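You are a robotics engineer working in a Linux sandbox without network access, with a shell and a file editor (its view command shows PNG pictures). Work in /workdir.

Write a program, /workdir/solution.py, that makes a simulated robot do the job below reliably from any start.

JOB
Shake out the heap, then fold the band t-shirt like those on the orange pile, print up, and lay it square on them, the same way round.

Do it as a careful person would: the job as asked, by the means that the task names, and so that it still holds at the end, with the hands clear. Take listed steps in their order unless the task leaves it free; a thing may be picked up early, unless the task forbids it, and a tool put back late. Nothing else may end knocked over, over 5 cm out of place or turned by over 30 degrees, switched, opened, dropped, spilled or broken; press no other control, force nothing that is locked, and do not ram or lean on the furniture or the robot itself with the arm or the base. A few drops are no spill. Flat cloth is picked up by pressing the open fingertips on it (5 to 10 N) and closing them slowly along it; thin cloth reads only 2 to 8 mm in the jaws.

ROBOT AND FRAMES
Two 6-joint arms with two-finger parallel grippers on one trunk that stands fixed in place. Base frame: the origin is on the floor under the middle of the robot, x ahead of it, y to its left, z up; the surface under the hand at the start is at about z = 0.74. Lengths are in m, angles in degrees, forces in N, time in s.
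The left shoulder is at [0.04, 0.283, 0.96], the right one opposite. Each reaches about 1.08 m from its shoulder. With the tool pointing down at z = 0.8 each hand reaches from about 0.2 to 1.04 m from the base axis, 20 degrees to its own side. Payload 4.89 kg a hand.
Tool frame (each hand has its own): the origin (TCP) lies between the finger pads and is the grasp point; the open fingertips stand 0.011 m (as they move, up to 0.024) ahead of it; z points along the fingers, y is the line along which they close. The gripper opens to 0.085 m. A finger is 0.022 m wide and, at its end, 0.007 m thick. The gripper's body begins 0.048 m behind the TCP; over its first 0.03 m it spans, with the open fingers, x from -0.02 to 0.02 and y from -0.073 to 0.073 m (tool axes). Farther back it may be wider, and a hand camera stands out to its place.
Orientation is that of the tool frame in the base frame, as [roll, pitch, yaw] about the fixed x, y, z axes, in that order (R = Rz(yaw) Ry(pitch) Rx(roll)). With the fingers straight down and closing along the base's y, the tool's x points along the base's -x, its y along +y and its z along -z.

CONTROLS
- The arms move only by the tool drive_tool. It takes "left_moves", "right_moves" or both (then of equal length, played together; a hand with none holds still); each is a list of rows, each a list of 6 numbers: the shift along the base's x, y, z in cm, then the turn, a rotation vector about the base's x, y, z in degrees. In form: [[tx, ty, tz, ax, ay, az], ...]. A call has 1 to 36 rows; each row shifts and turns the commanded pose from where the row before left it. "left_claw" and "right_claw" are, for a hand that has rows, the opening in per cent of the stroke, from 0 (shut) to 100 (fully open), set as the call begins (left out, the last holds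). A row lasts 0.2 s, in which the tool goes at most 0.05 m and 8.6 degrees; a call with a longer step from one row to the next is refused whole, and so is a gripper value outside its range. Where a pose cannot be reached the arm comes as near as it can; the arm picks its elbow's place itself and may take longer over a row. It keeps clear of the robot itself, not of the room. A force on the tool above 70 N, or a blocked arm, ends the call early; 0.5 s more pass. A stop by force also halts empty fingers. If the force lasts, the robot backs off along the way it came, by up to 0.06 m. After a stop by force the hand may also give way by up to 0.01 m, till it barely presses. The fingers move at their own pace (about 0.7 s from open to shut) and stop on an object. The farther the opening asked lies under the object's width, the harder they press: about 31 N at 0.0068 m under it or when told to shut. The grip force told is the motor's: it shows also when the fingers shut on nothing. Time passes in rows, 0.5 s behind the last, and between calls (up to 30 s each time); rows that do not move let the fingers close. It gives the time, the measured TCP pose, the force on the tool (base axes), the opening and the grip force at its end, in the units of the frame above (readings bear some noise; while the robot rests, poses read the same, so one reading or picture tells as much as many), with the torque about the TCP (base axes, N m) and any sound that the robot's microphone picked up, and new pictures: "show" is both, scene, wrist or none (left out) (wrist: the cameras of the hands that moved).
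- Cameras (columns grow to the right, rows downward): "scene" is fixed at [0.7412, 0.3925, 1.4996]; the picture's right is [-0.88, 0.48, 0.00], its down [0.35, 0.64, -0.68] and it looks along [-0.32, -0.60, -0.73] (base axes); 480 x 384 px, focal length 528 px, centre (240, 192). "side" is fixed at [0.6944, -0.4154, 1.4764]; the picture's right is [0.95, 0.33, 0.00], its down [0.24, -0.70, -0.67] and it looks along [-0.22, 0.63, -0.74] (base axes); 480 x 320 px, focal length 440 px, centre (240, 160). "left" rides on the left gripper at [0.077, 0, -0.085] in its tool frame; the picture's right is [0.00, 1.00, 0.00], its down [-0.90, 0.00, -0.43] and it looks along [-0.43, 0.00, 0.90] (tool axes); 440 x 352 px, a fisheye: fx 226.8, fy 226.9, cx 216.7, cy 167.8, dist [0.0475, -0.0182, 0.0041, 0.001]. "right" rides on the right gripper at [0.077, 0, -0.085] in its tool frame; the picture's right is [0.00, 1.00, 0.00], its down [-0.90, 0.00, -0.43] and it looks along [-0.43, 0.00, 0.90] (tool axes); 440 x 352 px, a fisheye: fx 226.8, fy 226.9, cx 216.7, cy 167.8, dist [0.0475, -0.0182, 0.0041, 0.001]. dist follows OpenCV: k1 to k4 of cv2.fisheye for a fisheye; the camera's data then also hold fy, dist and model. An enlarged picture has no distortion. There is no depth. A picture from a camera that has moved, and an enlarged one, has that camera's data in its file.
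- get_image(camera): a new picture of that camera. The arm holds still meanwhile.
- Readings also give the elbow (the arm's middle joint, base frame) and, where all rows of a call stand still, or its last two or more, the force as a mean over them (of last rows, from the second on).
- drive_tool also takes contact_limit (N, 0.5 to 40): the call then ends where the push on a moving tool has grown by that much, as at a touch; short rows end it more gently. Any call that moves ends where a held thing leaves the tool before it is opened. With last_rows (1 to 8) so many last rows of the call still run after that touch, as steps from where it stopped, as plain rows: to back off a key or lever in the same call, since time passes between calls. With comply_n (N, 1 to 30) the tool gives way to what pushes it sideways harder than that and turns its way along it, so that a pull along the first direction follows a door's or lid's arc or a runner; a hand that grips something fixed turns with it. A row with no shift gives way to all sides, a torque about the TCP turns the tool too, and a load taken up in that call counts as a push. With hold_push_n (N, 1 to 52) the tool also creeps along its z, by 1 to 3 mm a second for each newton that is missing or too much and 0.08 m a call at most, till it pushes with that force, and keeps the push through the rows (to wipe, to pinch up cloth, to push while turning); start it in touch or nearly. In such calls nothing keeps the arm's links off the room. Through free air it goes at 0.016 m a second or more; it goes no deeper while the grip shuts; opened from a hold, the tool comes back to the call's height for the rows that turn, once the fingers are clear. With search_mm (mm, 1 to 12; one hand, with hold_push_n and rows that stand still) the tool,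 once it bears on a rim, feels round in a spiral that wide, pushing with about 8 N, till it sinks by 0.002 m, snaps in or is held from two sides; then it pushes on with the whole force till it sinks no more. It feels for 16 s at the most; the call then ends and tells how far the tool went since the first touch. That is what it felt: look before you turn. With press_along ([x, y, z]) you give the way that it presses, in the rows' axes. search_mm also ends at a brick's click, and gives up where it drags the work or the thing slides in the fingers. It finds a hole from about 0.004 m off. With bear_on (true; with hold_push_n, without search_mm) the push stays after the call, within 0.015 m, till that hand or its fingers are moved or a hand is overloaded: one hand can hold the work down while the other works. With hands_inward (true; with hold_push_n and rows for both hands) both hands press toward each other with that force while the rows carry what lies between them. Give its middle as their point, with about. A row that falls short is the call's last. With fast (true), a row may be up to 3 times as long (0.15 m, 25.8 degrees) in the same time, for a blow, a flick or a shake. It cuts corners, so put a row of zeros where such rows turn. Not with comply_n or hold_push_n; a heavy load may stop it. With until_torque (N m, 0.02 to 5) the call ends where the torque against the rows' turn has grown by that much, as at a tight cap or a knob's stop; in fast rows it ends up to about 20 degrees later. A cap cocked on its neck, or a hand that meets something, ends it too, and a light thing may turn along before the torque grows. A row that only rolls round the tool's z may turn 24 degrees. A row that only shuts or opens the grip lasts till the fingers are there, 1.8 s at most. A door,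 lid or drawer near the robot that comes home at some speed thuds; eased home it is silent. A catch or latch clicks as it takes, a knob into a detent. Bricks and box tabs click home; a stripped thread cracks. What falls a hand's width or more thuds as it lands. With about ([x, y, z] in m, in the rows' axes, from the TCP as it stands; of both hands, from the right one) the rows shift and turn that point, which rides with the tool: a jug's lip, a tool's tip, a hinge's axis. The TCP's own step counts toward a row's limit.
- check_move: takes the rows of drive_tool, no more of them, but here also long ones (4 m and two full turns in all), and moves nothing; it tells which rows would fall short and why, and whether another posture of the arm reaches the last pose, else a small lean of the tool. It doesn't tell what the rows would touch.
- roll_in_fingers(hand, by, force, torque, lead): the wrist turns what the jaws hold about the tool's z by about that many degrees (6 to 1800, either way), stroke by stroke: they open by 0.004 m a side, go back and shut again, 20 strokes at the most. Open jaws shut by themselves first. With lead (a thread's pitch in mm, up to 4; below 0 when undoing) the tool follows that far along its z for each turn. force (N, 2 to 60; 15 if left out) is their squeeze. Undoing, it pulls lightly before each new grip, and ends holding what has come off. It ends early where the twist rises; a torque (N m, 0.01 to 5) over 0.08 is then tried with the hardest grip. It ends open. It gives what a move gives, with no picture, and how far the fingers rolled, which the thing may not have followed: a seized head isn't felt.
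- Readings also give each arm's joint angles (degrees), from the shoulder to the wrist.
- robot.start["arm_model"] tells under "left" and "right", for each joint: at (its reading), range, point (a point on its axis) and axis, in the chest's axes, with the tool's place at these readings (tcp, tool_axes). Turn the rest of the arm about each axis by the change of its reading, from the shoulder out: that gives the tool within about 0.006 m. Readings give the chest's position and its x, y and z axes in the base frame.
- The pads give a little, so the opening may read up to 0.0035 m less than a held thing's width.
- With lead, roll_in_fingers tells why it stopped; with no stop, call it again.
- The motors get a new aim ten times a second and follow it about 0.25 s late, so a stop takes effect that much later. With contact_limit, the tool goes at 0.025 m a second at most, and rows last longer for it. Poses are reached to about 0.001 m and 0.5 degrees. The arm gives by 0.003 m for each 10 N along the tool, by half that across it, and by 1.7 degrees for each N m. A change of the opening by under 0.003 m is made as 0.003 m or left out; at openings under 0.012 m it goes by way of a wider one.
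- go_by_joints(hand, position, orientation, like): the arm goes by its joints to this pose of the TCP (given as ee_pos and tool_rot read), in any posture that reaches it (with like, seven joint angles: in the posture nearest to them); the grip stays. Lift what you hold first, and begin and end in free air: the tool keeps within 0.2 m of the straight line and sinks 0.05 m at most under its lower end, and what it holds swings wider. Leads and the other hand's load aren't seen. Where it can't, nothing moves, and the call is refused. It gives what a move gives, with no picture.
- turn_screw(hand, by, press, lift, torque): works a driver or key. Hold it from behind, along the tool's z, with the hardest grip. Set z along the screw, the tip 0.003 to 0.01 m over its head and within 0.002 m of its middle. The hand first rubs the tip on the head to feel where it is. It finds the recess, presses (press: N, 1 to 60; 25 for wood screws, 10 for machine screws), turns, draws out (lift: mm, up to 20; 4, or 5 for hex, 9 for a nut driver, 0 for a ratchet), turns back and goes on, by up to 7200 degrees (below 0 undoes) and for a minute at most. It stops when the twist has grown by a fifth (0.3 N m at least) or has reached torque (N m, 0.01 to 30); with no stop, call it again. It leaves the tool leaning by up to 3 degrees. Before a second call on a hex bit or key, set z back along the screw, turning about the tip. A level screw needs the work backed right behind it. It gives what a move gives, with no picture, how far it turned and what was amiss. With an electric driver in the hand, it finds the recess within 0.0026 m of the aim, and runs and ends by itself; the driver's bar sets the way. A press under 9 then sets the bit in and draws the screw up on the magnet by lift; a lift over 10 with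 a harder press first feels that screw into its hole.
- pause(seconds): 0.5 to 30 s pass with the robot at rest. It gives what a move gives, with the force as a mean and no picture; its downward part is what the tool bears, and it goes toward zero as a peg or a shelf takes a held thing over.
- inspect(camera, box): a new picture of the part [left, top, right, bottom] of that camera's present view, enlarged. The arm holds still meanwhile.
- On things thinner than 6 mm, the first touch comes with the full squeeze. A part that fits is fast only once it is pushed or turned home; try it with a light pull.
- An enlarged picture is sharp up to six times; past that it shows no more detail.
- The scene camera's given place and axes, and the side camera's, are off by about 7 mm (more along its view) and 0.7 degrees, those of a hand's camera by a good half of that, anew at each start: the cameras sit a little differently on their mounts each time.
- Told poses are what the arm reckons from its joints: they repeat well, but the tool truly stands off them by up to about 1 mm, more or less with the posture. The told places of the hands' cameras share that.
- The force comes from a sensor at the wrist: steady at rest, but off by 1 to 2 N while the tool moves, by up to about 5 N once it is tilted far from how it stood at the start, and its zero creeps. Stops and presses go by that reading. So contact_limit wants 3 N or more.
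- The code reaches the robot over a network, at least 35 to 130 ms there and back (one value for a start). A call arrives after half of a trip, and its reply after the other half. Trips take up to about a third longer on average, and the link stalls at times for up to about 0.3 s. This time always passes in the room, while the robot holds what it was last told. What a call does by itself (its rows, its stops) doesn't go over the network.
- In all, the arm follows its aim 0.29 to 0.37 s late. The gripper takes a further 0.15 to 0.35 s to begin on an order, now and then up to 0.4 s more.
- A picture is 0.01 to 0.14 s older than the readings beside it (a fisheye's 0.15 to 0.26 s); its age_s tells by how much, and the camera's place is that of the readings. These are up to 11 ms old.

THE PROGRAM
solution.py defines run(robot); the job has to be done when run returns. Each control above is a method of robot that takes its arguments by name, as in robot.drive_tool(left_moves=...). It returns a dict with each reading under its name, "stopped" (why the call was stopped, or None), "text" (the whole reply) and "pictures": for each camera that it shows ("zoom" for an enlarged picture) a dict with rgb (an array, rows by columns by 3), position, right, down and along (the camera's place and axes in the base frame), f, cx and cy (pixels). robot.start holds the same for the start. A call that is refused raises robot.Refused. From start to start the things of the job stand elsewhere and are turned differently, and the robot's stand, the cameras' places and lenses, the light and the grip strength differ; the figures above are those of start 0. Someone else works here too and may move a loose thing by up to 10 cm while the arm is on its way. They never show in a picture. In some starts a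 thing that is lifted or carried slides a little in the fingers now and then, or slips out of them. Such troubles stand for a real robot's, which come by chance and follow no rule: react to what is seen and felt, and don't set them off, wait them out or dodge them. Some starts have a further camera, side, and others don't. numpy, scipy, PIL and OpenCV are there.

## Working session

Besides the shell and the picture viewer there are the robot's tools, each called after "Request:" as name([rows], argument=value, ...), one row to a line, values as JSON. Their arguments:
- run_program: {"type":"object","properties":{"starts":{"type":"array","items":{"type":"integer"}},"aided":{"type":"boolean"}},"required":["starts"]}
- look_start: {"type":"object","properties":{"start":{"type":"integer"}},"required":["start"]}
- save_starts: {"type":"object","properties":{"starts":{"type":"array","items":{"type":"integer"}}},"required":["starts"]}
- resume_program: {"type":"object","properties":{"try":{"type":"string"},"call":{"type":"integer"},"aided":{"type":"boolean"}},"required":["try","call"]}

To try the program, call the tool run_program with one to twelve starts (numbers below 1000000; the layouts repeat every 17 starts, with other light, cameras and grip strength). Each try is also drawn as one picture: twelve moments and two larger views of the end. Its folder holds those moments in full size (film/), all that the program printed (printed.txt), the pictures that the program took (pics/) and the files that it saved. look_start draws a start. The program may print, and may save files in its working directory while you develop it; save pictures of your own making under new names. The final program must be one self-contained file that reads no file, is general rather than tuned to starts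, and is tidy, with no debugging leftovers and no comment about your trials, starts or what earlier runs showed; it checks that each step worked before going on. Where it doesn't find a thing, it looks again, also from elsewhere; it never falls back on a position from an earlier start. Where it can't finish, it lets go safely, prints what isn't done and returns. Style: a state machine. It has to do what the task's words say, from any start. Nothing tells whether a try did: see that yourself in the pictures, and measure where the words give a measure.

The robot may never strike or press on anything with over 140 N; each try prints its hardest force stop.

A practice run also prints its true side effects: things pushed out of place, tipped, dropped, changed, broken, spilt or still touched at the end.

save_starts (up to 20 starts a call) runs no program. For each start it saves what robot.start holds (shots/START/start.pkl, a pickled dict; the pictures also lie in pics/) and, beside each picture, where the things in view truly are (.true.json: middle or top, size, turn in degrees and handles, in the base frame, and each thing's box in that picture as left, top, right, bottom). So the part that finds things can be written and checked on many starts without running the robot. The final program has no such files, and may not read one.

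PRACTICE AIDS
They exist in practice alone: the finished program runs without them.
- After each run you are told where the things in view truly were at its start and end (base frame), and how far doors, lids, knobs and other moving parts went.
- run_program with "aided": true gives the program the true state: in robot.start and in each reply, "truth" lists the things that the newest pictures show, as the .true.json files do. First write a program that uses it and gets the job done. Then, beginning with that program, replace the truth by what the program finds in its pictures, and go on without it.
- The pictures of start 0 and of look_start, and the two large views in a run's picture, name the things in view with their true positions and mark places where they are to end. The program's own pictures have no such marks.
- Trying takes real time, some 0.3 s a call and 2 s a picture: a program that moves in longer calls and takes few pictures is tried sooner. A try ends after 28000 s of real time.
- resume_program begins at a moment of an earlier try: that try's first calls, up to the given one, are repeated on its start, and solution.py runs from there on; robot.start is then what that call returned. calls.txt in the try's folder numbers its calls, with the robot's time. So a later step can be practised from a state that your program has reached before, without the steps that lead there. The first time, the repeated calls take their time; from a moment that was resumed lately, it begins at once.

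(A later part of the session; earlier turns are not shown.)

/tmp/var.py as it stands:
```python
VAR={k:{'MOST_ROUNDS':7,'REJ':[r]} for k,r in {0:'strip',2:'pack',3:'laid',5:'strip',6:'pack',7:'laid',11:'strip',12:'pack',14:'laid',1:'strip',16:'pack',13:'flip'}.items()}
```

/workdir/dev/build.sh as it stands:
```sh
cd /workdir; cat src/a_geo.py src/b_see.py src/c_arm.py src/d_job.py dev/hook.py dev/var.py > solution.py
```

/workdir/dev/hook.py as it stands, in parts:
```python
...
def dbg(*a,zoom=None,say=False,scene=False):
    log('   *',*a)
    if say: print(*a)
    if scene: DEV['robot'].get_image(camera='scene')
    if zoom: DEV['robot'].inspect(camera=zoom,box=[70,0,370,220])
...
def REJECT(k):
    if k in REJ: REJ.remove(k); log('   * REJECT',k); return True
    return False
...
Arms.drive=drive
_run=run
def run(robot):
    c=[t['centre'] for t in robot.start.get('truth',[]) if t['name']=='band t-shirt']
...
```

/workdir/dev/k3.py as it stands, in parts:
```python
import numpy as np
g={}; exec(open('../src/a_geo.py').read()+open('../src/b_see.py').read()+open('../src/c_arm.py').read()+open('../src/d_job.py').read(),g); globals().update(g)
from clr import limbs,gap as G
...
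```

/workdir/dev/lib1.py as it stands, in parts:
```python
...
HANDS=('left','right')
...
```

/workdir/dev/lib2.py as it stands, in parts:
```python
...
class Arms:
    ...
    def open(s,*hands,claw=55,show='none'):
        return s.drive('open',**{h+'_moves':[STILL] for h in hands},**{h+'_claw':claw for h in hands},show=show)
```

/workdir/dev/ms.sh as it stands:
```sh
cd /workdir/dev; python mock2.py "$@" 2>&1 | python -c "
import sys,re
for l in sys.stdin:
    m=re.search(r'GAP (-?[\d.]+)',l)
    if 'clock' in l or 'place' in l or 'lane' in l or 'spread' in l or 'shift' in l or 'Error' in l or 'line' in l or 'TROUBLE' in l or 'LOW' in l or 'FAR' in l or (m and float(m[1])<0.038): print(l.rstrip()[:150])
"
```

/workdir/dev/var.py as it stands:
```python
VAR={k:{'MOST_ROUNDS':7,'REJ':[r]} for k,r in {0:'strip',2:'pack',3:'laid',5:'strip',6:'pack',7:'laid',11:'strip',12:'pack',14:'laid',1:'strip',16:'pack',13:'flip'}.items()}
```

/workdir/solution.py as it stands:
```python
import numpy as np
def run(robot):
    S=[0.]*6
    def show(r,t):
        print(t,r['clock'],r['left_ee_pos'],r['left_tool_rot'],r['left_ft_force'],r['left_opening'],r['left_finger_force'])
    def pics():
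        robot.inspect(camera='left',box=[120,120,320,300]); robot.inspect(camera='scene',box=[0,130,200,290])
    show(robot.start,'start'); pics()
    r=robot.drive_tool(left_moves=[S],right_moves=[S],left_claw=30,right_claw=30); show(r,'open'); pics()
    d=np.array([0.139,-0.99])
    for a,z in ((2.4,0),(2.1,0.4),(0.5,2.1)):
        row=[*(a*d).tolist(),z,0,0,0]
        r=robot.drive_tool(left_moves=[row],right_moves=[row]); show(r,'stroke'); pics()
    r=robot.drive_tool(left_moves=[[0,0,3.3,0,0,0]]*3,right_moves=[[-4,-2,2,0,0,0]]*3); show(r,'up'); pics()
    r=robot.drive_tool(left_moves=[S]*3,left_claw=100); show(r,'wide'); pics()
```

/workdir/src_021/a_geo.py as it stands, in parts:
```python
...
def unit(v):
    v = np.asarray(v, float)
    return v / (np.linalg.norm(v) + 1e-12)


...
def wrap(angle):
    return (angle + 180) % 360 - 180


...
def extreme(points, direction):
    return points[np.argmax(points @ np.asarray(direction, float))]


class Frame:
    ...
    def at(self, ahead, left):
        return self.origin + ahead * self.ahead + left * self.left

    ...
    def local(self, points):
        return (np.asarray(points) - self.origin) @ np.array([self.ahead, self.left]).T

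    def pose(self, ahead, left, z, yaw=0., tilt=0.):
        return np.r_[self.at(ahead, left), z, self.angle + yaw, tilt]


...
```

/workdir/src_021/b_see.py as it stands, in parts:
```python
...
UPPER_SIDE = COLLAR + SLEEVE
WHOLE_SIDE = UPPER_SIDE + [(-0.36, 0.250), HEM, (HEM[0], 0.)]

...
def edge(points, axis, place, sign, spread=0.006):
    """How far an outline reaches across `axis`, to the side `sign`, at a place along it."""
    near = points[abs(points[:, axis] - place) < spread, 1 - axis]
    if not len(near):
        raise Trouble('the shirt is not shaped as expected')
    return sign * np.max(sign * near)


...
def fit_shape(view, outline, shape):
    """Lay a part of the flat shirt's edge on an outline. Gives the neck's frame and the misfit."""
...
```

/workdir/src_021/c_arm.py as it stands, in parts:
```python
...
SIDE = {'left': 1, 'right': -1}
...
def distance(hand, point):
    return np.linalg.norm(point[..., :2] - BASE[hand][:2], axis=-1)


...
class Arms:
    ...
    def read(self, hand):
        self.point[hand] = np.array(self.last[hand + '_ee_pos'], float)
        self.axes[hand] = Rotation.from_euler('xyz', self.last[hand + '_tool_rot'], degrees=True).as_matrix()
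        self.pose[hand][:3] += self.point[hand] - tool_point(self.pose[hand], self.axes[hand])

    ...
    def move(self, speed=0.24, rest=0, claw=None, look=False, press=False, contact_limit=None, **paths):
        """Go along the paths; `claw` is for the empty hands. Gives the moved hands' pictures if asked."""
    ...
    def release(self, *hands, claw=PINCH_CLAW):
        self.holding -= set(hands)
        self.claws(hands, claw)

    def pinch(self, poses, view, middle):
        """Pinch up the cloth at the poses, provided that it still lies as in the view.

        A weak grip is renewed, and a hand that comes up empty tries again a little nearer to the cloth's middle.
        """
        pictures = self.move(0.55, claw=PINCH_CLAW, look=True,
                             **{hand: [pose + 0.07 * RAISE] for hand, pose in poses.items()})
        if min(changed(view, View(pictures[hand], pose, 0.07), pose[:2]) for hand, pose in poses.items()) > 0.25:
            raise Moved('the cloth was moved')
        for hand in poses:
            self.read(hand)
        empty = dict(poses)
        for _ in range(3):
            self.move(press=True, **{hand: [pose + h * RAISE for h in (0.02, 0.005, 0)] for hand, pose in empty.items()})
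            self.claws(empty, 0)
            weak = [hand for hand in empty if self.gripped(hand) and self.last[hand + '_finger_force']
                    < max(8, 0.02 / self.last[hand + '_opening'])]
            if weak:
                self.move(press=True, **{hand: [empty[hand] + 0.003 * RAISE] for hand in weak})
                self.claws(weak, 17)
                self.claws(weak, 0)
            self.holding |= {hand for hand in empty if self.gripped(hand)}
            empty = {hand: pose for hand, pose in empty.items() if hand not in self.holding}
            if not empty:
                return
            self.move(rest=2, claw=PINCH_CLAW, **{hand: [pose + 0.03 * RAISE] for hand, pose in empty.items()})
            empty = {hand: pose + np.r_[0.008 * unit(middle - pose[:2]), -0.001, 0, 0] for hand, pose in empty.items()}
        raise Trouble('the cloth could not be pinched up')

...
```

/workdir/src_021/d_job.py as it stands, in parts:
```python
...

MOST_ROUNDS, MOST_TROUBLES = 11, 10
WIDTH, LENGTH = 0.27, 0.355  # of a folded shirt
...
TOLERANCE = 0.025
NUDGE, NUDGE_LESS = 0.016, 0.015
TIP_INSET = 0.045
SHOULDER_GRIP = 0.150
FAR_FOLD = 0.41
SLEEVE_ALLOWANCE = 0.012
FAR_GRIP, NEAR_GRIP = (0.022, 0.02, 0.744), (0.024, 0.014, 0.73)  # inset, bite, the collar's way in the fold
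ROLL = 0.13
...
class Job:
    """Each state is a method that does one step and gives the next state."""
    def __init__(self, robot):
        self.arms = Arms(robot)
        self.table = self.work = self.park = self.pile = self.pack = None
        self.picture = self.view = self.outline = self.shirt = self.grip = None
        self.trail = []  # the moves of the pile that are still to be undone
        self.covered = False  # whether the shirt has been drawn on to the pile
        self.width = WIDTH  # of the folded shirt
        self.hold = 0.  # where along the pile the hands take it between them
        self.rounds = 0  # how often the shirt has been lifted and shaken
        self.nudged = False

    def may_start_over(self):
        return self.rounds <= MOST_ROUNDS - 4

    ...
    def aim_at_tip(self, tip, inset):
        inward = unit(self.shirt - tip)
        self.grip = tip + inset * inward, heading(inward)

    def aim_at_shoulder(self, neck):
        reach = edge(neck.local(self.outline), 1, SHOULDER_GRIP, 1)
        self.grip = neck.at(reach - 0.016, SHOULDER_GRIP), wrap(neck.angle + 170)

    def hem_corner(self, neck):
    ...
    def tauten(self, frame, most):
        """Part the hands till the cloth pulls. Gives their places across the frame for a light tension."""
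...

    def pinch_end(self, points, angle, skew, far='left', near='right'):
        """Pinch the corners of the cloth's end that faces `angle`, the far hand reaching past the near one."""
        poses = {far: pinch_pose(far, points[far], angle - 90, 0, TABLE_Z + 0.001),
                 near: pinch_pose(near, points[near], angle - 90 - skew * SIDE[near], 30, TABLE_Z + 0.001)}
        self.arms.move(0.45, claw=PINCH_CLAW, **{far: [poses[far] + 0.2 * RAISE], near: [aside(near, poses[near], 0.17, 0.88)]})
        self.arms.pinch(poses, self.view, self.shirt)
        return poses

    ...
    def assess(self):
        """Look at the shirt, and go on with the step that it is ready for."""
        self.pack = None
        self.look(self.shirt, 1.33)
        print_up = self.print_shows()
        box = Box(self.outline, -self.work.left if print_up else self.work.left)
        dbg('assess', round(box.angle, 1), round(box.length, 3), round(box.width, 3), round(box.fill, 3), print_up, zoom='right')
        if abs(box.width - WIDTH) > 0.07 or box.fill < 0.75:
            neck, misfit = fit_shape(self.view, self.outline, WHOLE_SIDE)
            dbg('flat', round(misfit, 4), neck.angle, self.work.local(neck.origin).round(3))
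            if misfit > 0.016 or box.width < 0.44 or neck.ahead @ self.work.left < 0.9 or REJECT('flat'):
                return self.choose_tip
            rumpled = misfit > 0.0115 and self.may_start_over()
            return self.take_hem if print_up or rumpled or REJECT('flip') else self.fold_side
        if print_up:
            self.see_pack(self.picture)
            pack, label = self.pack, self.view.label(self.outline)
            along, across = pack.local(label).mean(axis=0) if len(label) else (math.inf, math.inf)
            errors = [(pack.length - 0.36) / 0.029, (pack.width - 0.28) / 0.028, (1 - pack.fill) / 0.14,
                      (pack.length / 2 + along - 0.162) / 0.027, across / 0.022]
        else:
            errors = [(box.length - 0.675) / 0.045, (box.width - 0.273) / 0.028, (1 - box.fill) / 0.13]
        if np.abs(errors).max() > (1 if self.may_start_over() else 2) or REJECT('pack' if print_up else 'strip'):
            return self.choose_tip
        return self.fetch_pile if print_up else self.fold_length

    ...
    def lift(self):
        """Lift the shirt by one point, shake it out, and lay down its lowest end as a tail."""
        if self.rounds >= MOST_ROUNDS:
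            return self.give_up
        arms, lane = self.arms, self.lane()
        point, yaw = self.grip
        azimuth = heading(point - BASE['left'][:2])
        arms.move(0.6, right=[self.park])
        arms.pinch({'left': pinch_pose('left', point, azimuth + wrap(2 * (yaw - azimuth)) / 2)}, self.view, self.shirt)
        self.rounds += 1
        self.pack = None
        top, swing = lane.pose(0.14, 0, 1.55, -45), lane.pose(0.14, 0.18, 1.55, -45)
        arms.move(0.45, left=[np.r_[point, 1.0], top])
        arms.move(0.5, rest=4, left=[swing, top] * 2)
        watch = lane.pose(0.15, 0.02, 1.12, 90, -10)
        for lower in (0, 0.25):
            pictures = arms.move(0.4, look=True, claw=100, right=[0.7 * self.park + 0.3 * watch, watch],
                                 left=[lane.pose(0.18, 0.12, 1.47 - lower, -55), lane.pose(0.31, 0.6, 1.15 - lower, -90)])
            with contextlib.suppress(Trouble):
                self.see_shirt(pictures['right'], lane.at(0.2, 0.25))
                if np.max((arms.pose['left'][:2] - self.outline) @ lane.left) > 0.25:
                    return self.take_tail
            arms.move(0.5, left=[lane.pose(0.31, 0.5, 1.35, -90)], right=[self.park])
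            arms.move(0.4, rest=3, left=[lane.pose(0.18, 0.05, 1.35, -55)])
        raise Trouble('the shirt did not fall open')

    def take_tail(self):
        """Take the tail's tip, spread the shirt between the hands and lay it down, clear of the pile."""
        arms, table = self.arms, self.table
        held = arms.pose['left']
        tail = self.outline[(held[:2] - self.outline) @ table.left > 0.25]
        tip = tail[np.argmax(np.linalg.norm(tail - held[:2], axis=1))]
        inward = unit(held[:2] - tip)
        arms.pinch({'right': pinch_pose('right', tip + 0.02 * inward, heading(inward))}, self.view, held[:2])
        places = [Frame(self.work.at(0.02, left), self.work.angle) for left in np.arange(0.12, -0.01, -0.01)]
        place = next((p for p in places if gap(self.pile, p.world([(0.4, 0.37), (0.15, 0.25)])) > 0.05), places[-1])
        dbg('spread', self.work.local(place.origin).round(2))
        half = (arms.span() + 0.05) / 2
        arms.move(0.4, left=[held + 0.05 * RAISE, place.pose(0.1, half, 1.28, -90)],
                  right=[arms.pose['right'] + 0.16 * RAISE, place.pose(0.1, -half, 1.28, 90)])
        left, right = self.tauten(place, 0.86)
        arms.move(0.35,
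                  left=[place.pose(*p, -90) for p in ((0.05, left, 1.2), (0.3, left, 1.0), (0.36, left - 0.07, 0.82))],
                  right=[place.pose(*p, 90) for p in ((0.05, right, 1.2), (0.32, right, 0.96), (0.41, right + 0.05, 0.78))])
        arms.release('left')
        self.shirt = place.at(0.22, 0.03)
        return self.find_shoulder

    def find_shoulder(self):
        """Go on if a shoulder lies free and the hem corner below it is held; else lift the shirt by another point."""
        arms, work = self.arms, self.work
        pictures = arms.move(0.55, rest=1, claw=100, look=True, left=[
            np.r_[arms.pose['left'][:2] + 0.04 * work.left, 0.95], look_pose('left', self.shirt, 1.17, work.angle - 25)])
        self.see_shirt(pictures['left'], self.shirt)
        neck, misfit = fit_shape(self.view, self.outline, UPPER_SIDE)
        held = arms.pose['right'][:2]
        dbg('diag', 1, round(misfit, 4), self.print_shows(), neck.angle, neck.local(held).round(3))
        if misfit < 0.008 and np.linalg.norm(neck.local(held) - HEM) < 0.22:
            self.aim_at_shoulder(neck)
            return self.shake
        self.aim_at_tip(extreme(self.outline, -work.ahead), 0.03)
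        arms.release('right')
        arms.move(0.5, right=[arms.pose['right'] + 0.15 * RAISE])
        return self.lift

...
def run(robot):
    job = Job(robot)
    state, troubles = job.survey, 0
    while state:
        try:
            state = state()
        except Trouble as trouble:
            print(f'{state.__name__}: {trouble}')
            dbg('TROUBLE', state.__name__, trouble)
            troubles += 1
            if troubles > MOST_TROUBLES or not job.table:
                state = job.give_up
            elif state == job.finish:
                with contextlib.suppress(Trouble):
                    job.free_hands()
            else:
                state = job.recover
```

```bash
cd /workdir; python - <<'EOF'
import re
def sub(f,a,b):
    s=open(f).read(); assert s.count(a)==1,(f,a,s.count(a)); open(f,'w').write(s.replace(a,b))
B,C,D='src/b_see.py','src/c_arm.py','src/d_job.py'
sub(B,"WHOLE_SIDE =","OTHER_SIDE = [(a, -b) for a, b in UPPER_SIDE[::-1]]\nWHOLE_SIDE =")
sub(C,"np.r_[0.008 * unit(middle","np.r_[0.005 * unit(middle")
sub(D,"MOST_ROUNDS, MOST_TROUBLES = 11, 10","MOST_ROUNDS, MOST_TROUBLES = 13, 12")
sub(D,"self.rounds <= MOST_ROUNDS - 4","self.rounds <= MOST_ROUNDS - 5")
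sub(D,"NUDGE, NUDGE_LESS = 0.016, 0.015","NUDGE, NUDGE_LESS = 0.02, 0.015")
sub(D,"SHOULDER_GRIP = 0.150","SHOULDER_GRIP, SLEEVE_GRIP = 0.150, 0.26  # sideways from the neck")
sub(D,"(0.022, 0.02, 0.744)","(0.022, 0.012, 0.741)")
sub(D,"""    def aim_at_shoulder(self, neck):
        reach = edge(neck.local(self.outline), 1, SHOULDER_GRIP, 1)
        self.grip = neck.at(reach - 0.016, SHOULDER_GRIP), wrap(neck.angle + 170)
""","""    def aim_at_shoulder(self, neck, across=SHOULDER_GRIP):
        reach = edge(neck.local(self.outline), 1, across, 1)
        self.grip = neck.at(reach - 0.016, across), wrap(neck.angle + math.copysign(170, across))
""")
sub(D,"""        self.nudged = False

    def may""","""        self.setbacks = 0  # how many steps have failed since then
        self.nudged = False

    def may""")
sub(D,"""        if abs(box.width - WIDTH) > 0.07 or box.fill < 0.75:
""","""        if self.setbacks > 2:
            return self.choose_tip
        if abs(box.width - WIDTH) > 0.07 or box.fill < 0.75:
""")
sub(D,"misfit > 0.016 or box.width < 0.44 or neck","misfit > 0.016 or box.length < 0.62 or box.width < 0.44 or neck")
sub(D,"""        self.rounds += 1
        self.pack = None
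""","""        self.rounds += 1
        self.pack, self.setbacks = None, 0
""")
sub(D,"""            troubles += 1
""","""            troubles += 1
            job.setbacks += not isinstance(trouble, Moved)
""")
sub(D,"""        left, right = self.tauten(place, 0.86)
""","""        left, right = self.tauten(place, 0.86)
        if self.rounds > 1:
            self.shake_steeply(place, left, right)
""")
sub(D,"""    def pinch_end(self,""","""    def shake_steeply(self, frame, left, right):
        \"\"\"Shake the spread shirt with its right end held high, so that what lies over the taut cloth slides off.\"\"\"
        arms, span = self.arms, left - right
        level = {hand: arms.pose[hand].copy() for hand in HANDS}
        half = max(0.17, 0.29 * span)
        rise = math.sqrt(max(0., (0.48 * span) ** 2 - half ** 2))

        def path(*aheads):
            return {hand: [np.r_[frame.at(ahead, SIDE[hand] * half), 1.26 - SIDE[hand] * rise] for ahead in aheads]
                    for hand in HANDS}

        dbg('steep', round(span, 2), scene=True)
        arms.move(0.4, **path(0.14))
        arms.move(0.65, rest=3, **path(0.02, 0.17, 0.02, 0.17, 0.08))
        dbg('shaken', scene=True)
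        arms.move(0.4, **{hand: [np.r_[frame.at(0.1, across), level[hand][2]]] for hand, across in zip(HANDS, (left, right))})
        dbg('level', scene=True)

    def pinch_end(self,""")
sub(D,"""        self.aim_at_tip(extreme(self.outline, -work.ahead), 0.03)
        arms.release('right')
""","""        neck, misfit = fit_shape(self.view, self.outline, OTHER_SIDE)
        dbg('mirror', round(misfit, 4), neck.angle, neck.local(held).round(3))
        if misfit < 0.007:
            self.aim_at_shoulder(neck, -SLEEVE_GRIP)
        else:
            self.aim_at_tip(extreme(self.outline, -work.ahead), 0.03)
        arms.release('right')
""")
EOF
grep -n "mock\|GAP" dev/mock2.py | head; sed -n 60,120p dev/mock2.py
```

```text
76:        s.st['text']=(f'GAP {worst[0]:.3f} {worst[1:]}' if worst[0]<0.05 else '')+(f' LOW {low:.3f}' if low<0.78 else '')+(f' FAR {far:.3f}' if far>0.808 else '')
86:        if any(w in l for w in ('GAP','LOW','FAR ')): print('   ',l[:34].strip(),'...',l[l.rindex('ff '):].strip())
        for j in range(n):
            if mid is not None:
                r=kw['right_moves'][j]; Q=Rotation.from_rotvec(r[3:],degrees=True)
                for h in p: p[h]=mid+Q.apply(p[h]-mid)
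                mid=mid+np.array(r[:3])/100
            for h in p:
                if h+'_moves' not in kw: assert h+'_claw' not in kw; continue
                r=kw[h+'_moves'][j]; assert np.linalg.norm(r[:3])<=5*f and np.linalg.norm(r[3:])<=8.6*f,r
                p[h]=p[h]+np.array(r[:3])/100*(0.7 if kw.get('contact_limit',9)<5 else 0.3 if 'contact_limit' in kw else 1); R[h]=Rotation.from_rotvec(r[3:],degrees=True)*R[h]
                low=min(low,(p[h]+R[h].apply([0.115,0,-0.09]))[2]); L=limbs(h,p[h],R[h].as_matrix()); far=max(far,np.linalg.norm(L[1][1]-L[8][1]))
            worst=min(worst,gap(*[limbs(h,p[h],R[h].as_matrix()) for h in p]))
        for h in p:
            s.st[h+'_ee_pos']=[round(float(x),4) for x in p[h]]; s.st[h+'_tool_rot']=list(R[h].as_euler('xyz',degrees=True))
            if h+'_claw' in kw: s.st[h+'_opening']=kw[h+'_claw']*0.00085 or 0.003; s.st[h+'_finger_force']=0 if kw[h+'_claw'] else 20
        s.st['clock']=round(s.st['clock']+0.2*n+0.75,1); s.st['pictures']={h:s.pic(h) for h in p if h+'_moves' in kw} if kw.get('show','none')!='none' else {}
        s.st['stopped']='touch' if 'contact_limit' in kw else None
        s.st['text']=(f'GAP {worst[0]:.3f} {worst[1:]}' if worst[0]<0.05 else '')+(f' LOW {low:.3f}' if low<0.78 else '')+(f' FAR {far:.3f}' if far>0.808 else '')
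        return s.st
    def get_image(s,camera): return dict(s.st,pictures={camera:s.pic(camera) if camera in ('left','right') else s.start['pictures'][camera]})
    def inspect(s,camera,box): return dict(s.st,pictures={})
    def pause(s,seconds): return s.st
    def check_move(s,**kw): return dict(text='ok')
if __name__=='__main__':
  for k in map(int,sys.argv[1:]):
    g={}; exec(open('/workdir/solution.py').read(),g); m=Mock(k); t=time.time(); g['run'](m); g['LOG'].close(); print(k,'clock',m.st['clock'],'cpu',round(time.time()-t,1))
    for l in open('log.txt'):
        if any(w in l for w in ('GAP','LOW','FAR ')): print('   ',l[:34].strip(),'...',l[l.rindex('ff '):].strip())
        elif any(w in l for w in ('shift','TROUBLE','lane','spread')): print('   ',l.strip())
```

```bash
cd /workdir; python - <<'EOF'
s=open('src/d_job.py').read()
s=s.replace("        level = {hand: arms.pose[hand].copy() for hand in HANDS}\n","").replace("level[hand][2]]]","1.28]]")
open('src/d_job.py','w').write(s)
EOF
echo "VAR={}" > dev/var.py; sh dev/build.sh; sed -i 's/if self.rounds > 1:/if self.rounds > 0:/' solution.py; sh dev/ms.sh 0 1 3 5 12 14 16
```

```text
0 clock 178.1 cpu 1.7
    * lane [ 0.   -0.01] 0.0 90
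    * spread [0.02 0.12]
    * shift left 0.07 strip [0.582 0.326] 93.7 right 0.879
    * fetch shift [ 0.   -0.06] hold 0 0.1 place [0.581 0.279] -86.0 pack -86.0 strain 0.0 reach 0.947
    [84] finish/return_pile/swing_pile ... ff 0 GAP 0.037 (0, 4)
1 clock 164.8 cpu 1.6
    * lane [-0.21  0.14] 0.29 135
    * spread [0.02 0.  ]
    [17] take_tail/shake_steeply n16 c ... ff 20  FAR 0.887
    * shift right 0.21 strip [ 0.68 -0.03] 70.2 right 0.951
    [48] fold_length/withdraw n3 clk 8 ... ff 0 GAP 0.032 (4, 0)
    [49] fold_length/withdraw n3 clk 8 ... ff 0 GAP 0.021 (4, 0)
    * fetch shift [ 0. -0.] hold -0.08 0.53 place [0.654 0.079] -99.8 pack -109.6 strain 0.19 reach 0.854
    [59] fetch_pile/move_pile/swing_pi ... ff 0 GAP 0.006 (0, 4)
    [79] finish/return_pile/swing_pile ... ff 0 GAP 0.001 (0, 4)
    [80] finish/return_pile/swing_pile ... ff 0 GAP 0.019 (0, 4)
    [81] finish/return_pile/swing_pile ... ff 0 GAP 0.036 (0, 4)
3 clock 180.0 cpu 1.6
    * lane [-0.03  0.04] 0.03 180
    * spread [0.02 0.12]
    * shift left 0.23 strip [0.693 0.278] 94.5 right 1.02
    * fetch shift [ 0.   -0.08] hold 0 0.29 place [0.582 0.386] -69.4 pack -85.8 strain 0.0 reach 0.992
5 clock 160.2 cpu 1.4
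    * lane [0.   0.13] 0.0 90
    * spread [0.02 0.08]
    * shift left 0.26 strip [0.641 0.186] 94.1 right 0.943
    * fetch shift [ 0. -0.] hold 0 0.05 place [0.609 0.329] -82.5 pack -85.8 strain 0.0 reach 0.993
    [79] finish/return_pile/swing_pile ... ff 0 GAP 0.036 (0, 4)
12 clock 178.8 cpu 1.7
    * lane [ 0.   -0.16] 0.0 90
    * spread [0.02 0.12]
    * shift left 0.02 strip [0.641 0.474] 94.0 right 0.992
    * fetch shift [ 0.   -0.16] hold 0 0.32 place [0.566 0.371] -72.5 pack -85.6 strain 0.0 reach 0.982
    [84] finish/return_pile/swing_pile ... ff 0 GAP 0.034 (0, 4)
14 clock 161.8 cpu 1.5
    * lane [0.   0.13] 0.0 90
    * spread [0.02 0.12]
    * shift left 0.26 strip [0.641 0.186] 94.2 right 0.941
    * fetch shift [ 0. -0.] hold 0 0.05 place [0.609 0.329] -82.5 pack -85.8 strain 0.0 reach 0.993
    [79] finish/return_pile/swing_pile ... ff 0 GAP 0.036 (0, 4)
16 clock 168.8 cpu 1.5
    * lane [-0.1   0.05] 0.1 195
    * spread [0.02 0.1 ]
    * shift left 0.31 strip [0.712 0.25 ] 99.4 right 1.049
    * fetch shift [ 0. -0.] hold -0.04 0.59 place [0.557 0.424] -61.2 pack -80.9 strain 0.02 reach 0.991
    [63] fetch_pile/move_pile/swing_pi ... ff 0 GAP 0.022 (0, 4)
    [75] carry/withdraw n3 clk 137.8 ( ... ff 0 GAP 0.035 (0, 6)
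    [81] finish/return_pile/swing_pile ... ff 0 GAP 0.031 (0, 4)
    [82] finish/return_pile/swing_pile ... ff 0 GAP 0.024 (0, 4)
    [83] finish/return_pile/swing_pile ... ff 0 GAP 0.036 (0, 4)
```

```bash
cd /workdir; python - <<'EOF'
s=open('src/d_job.py').read()
a=s[s.index("        def path(*aheads):"):s.index("        dbg('steep'")]
s=s.replace(a,"""        room = max(0., 0.46 - distance('right', frame.at(0.02, -half)))  # the high hand needs it to lean

        def path(*aheads):
            return {hand: [np.r_[frame.at(ahead + room, SIDE[hand] * half), 1.25 - SIDE[hand] * rise] for ahead in aheads]
                    for hand in HANDS}

""").replace("half ** 2))\n\n        room","half ** 2))\n        room")
open('src/d_job.py','w').write(s)
EOF
sh dev/build.sh; sed -i 's/if self.rounds > 1:/if self.rounds > 0:/' solution.py; sh dev/ms.sh 0 1 2 3 4 5 7 9 10 12 13 14 16 | grep -E "clock|take_tail"
python - <<'EOF'
s=open('/workdir/dev/hook.py').read()
if 'HEMTIP' not in s:
    s=s.replace("_run=run\n","""_choose=Job.choose_tip
def choose_tip(s):
    if REJECT('HEMTIP'):
        s.aim_at_tip(extreme(s.outline,-s.work.ahead-s.work.left),0.03); return s.lift
    return _choose(s)
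Job.choose_tip=choose_tip
_run=run
""")
    open('/workdir/dev/hook.py','w').write(s)
EOF
```

```text
0 clock 178.1 cpu 1.6
1 clock 164.2 cpu 1.5
2 clock 162.2 cpu 1.5
3 clock 180.0 cpu 1.5
4 clock 179.9 cpu 1.6
5 clock 160.2 cpu 1.4
7 clock 179.9 cpu 1.6
9 clock 183.9 cpu 1.7
10 clock 185.2 cpu 1.7
12 clock 178.8 cpu 1.6
13 clock 182.2 cpu 1.7
14 clock 161.8 cpu 1.4
16 clock 168.8 cpu 1.4
```

```bash
cd /workdir; sed -i "s/    if REJECT('HEMTIP'):/    if s.rounds and REJECT('HEMTIP'):/" dev/hook.py; echo "VAR={k:{'MOST_ROUNDS':5,'REJ':['flat','HEMTIP']} for k in range(16)}; VAR[16]={'MOST_ROUNDS':5}" > dev/var.py; sh dev/build.sh; grep -n "rounds > " solution.py; rm -rf src_023; cp -r src src_023
```

```text
938:        if self.rounds > 1:
```

Request:
run_program(starts=[120,121,122,124,125,126,128,130,131,133,135,136], aided=true)

```text
start 120: the program ran to its end; ended at 246 s after 100 calls; force stops 0; side effects: none; picture: runs/023_start120/film.png
truly, at the start (base frame, m): band t-shirt middle [0.528, -0.536, 0.784], its own corners (two of the hem, then the upper outer ends) [[0.612, -0.494, 0.744], [0.525, -0.557, 0.742], [0.555, -0.387, 0.752], [0.614, -0.566, 0.741]], the middle of its top edge [0.413, -0.547, 0.744], 12% lying open
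truly, at the end (base frame, m): band t-shirt middle [0.862, 0.137, 0.791], its own corners (two of the hem, then the upper outer ends) [[0.978, 0.03, 0.785], [0.903, -0.03, 0.788], [0.914, 0.128, 0.784], [0.838, 0.086, 0.791]], the middle of its top edge [0.966, 0.003, 0.787], 27% lying open
lift: the cloth is out of reach
fold_length: the cloth is not in the fingers
Done: the shirt lies folded on the pile.

start 121: the program ran to its end; ended at 453 s after 197 calls; force stops 0; side effects: none; picture: runs/023_start121/film.png
truly, at the start (base frame, m): band t-shirt middle [0.713, -0.058, 0.784], its own corners (two of the hem, then the upper outer ends) [[0.668, 0.024, 0.744], [0.735, -0.06, 0.742], [0.563, -0.037, 0.752], [0.74, 0.029, 0.741]], the middle of its top edge [0.729, -0.172, 0.744], 12% lying open
truly, at the end (base frame, m): band t-shirt middle [0.445, 0.522, 0.792], its own corners (two of the hem, then the upper outer ends) [[0.578, 0.545, 0.794], [0.552, 0.342, 0.752], [0.499, 0.526, 0.784], [0.481, 0.493, 0.79]], the middle of its top edge [0.629, 0.492, 0.781], 29% lying open
Done: the shirt lies folded on the pile.

start 122: the program ran to its end; ended at 370 s after 157 calls; force stops 0; side effects: none; picture: runs/023_start122/film.png
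truly, at the start (base frame, m): band t-shirt middle [0.765, -0.018, 0.784], its own corners (two of the hem, then the upper outer ends) [[0.722, 0.066, 0.744], [0.787, -0.021, 0.742], [0.616, 0.009, 0.752], [0.795, 0.068, 0.741]], the middle of its top edge [0.777, -0.132, 0.744], 12% lying open; folded band t-shirt middle [0.548, 0.495, 0.769], turned -77.0 degrees; folded band t-shirt middle [0.56, 0.507, 0.749], turned -80.0 degrees
truly, at the end (base frame, m): band t-shirt middle [0.719, -0.034, 0.749], its own corners (two of the hem, then the upper outer ends) [[0.785, -0.374, 0.745], [0.68, -0.218, 0.741], [0.757, 0.117, 0.771], [0.672, 0.072, 0.746]], the middle of its top edge [0.68, 0.251, 0.742], 45% lying open
Not done: the shirt is not folded and laid on the pile.

start 124: the program ran to its end; ended at 244 s after 104 calls; force stops 0; side effects: none; picture: runs/023_start124/film.png
truly, at the start (base frame, m): band t-shirt middle [0.719, -0.175, 0.784], its own corners (two of the hem, then the upper outer ends) [[0.701, -0.082, 0.744], [0.739, -0.183, 0.742], [0.583, -0.107, 0.752], [0.771, -0.1, 0.741]], the middle of its top edge [0.698, -0.288, 0.744], 12% lying open; folded band t-shirt middle [0.49, 0.363, 0.769], turned -98.0 degrees; folded band t-shirt middle [0.506, 0.363, 0.749], turned -101.0 degrees
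truly, at the end (base frame, m): band t-shirt middle [0.471, 0.379, 0.793], its own corners (two of the hem, then the upper outer ends) [[0.586, 0.407, 0.785], [0.589, 0.285, 0.789], [0.504, 0.346, 0.786], [0.514, 0.343, 0.793]], the middle of its top edge [0.657, 0.346, 0.781], 29% lying open
lift: the cloth is out of reach
Done: the shirt lies folded on the pile.

start 125: the program ran to its end; ended at 339 s after 142 calls; force stops 0; side effects: none; picture: runs/023_start125/film.png
truly, at the start (base frame, m): band t-shirt middle [0.74, -0.156, 0.784], its own corners (two of the hem, then the upper outer ends) [[0.745, -0.062, 0.744], [0.758, -0.169, 0.742], [0.624, -0.059, 0.752], [0.809, -0.096, 0.741]], the middle of its top edge [0.694, -0.261, 0.744], 12% lying open
truly, at the end (base frame, m): band t-shirt middle [0.734, -0.064, 0.754], its own corners (two of the hem, then the upper outer ends) [[0.831, -0.159, 0.745], [0.56, -0.159, 0.742], [0.732, -0.085, 0.756], [0.705, -0.095, 0.763]], the middle of its top edge [0.735, -0.255, 0.742], 32% lying open
Not done: the shirt is not folded and laid on the pile.

start 126: the program ran to its end; ended at 346 s after 147 calls; force stops 0; side effects: none; picture: runs/023_start126/film.png
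truly, at the start (base frame, m): band t-shirt middle [0.706, 0.147, 0.784], its own corners (two of the hem, then the upper outer ends) [[0.686, 0.239, 0.744], [0.727, 0.139, 0.742], [0.568, 0.21, 0.752], [0.757, 0.223, 0.741]], the middle of its top edge [0.689, 0.033, 0.744], 12% lying open
truly, at the end (base frame, m): band t-shirt middle [0.465, 0.704, 0.793], its own corners (two of the hem, then the upper outer ends) [[0.615, 0.742, 0.781], [0.556, 0.583, 0.791], [0.538, 0.72, 0.794], [0.476, 0.675, 0.789]], the middle of its top edge [0.635, 0.635, 0.781], 29% lying open
Done: the shirt lies folded on the pile.

start 128: the program ran to its end; ended at 278 s after 129 calls; force stops 0; side effects: none; picture: runs/023_start128/film.png
truly, at the start (base frame, m): band t-shirt middle [0.705, -0.084, 0.784], its own corners (two of the hem, then the upper outer ends) [[0.687, 0.008, 0.744], [0.725, -0.093, 0.742], [0.569, -0.017, 0.752], [0.758, -0.01, 0.741]], the middle of its top edge [0.684, -0.197, 0.744], 12% lying open
truly, at the end (base frame, m): band t-shirt middle [0.779, 0.05, 0.751], its own corners (two of the hem, then the upper outer ends) [[0.781, 0.462, 0.744], [0.663, 0.109, 0.746], [0.891, -0.317, 0.753], [0.565, 0.182, 0.741]], the middle of its top edge [0.674, -0.162, 0.742], 46% lying open
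Not done: the shirt is not folded and laid on the pile.

start 130: the program ran to its end; ended at 351 s after 150 calls; force stops 0; side effects: none; picture: runs/023_start130/film.png
truly, at the start (base frame, m): band t-shirt middle [0.778, 0.04, 0.784], its own corners (two of the hem, then the upper outer ends) [[0.752, 0.13, 0.744], [0.799, 0.033, 0.742], [0.636, 0.092, 0.752], [0.823, 0.119, 0.741]], the middle of its top edge [0.77, -0.075, 0.744], 12% lying open; folded band t-shirt middle [0.568, 0.542, 0.769], turned -103.0 degrees; folded band t-shirt middle [0.583, 0.546, 0.749], turned -105.0 degrees
truly, at the end (base frame, m): band t-shirt middle [0.545, 0.55, 0.791], its own corners (two of the hem, then the upper outer ends) [[0.678, 0.561, 0.788], [0.662, 0.506, 0.788], [0.587, 0.569, 0.784], [0.577, 0.486, 0.793]], the middle of its top edge [0.725, 0.495, 0.781], 28% lying open
Done: the shirt lies folded on the pile.

start 131: the program ran to its end; ended at 303 s after 134 calls; force stops 0; side effects: none; picture: runs/023_start131/film.png
truly, at the start (base frame, m): band t-shirt middle [0.727, 0.117, 0.784], its own corners (two of the hem, then the upper outer ends) [[0.735, 0.211, 0.744], [0.744, 0.103, 0.742], [0.614, 0.219, 0.752], [0.798, 0.174, 0.741]], the middle of its top edge [0.676, 0.014, 0.744], 12% lying open; folded band t-shirt middle [0.457, 0.669, 0.769], turned -94.0 degrees; folded band t-shirt middle [0.473, 0.668, 0.749], turned -96.0 degrees
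truly, at the end (base frame, m): band t-shirt middle [0.836, 0.195, 0.754], its own corners (two of the hem, then the upper outer ends) [[0.702, 0.32, 0.746], [0.817, 0.567, 0.741], [0.622, 0.292, 0.744], [0.911, -0.085, 0.746]], the middle of its top edge [0.798, -0.042, 0.742], 39% lying open
Not done: the shirt is not folded and laid on the pile.

start 133: the program ran to its end; ended at 212 s after 92 calls; force stops 0; side effects: none; picture: runs/023_start133/film.png
truly, at the start (base frame, m): band t-shirt middle [0.68, -0.201, 0.784], its own corners (two of the hem, then the upper outer ends) [[0.644, -0.114, 0.744], [0.702, -0.206, 0.742], [0.533, -0.163, 0.752], [0.717, -0.118, 0.741]], the middle of its top edge [0.683, -0.316, 0.744], 12% lying open; folded band t-shirt middle [0.528, 0.401, 0.769], turned -73.0 degrees; folded band t-shirt middle [0.539, 0.409, 0.749], turned -75.0 degrees
truly, at the end (base frame, m): band t-shirt middle [0.496, 0.395, 0.79], its own corners (two of the hem, then the upper outer ends) [[0.588, 0.436, 0.785], [0.644, 0.374, 0.788], [0.534, 0.417, 0.785], [0.536, 0.386, 0.797]], the middle of its top edge [0.679, 0.453, 0.781], 31% lying open
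lift: the cloth is out of reach
Done: the shirt lies folded on the pile.

start 135: the program ran to its end; ended at 264 s after 121 calls; force stops 0; side effects: none; picture: runs/023_start135/film.png
truly, at the start (base frame, m): band t-shirt middle [0.825, -0.163, 0.784], its own corners (two of the hem, then the upper outer ends) [[0.836, -0.069, 0.744], [0.841, -0.177, 0.742], [0.716, -0.057, 0.752], [0.898, -0.108, 0.741]], the middle of its top edge [0.771, -0.264, 0.744], 12% lying open; folded band t-shirt middle [0.674, 0.418, 0.769], turned -78.0 degrees; folded band t-shirt middle [0.687, 0.431, 0.749], turned -81.0 degrees
truly, at the end (base frame, m): band t-shirt middle [0.957, -0.036, 0.761], its own corners (two of the hem, then the upper outer ends) [[1.063, -0.31, 0.747], [0.801, -0.107, 0.745], [0.914, 0.362, 0.762], [1.053, -0.305, 0.768]], the middle of its top edge [0.917, 0.012, 0.757], 27% lying open
Not done: the shirt is not folded and laid on the pile.

start 136: the program ran to its end; ended at 321 s after 137 calls; force stops 0; side effects: none; picture: runs/023_start136/film.png
truly, at the start (base frame, m): band t-shirt middle [0.707, -0.049, 0.784], its own corners (two of the hem, then the upper outer ends) [[0.708, 0.045, 0.744], [0.725, -0.061, 0.742], [0.587, 0.043, 0.752], [0.773, 0.013, 0.741]], the middle of its top edge [0.665, -0.156, 0.744], 12% lying open
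truly, at the end (base frame, m): band t-shirt middle [0.775, 0.191, 0.763], its own corners (two of the hem, then the upper outer ends) [[0.526, 0.121, 0.754], [0.713, 0.352, 0.742], [0.789, 0.362, 0.746], [0.854, -0.156, 0.741]], the middle of its top edge [0.769, 0.108, 0.742], 34% lying open
take_tail: the cloth is not in the fingers
Not done: the shirt is not folded and laid on the pile.
```

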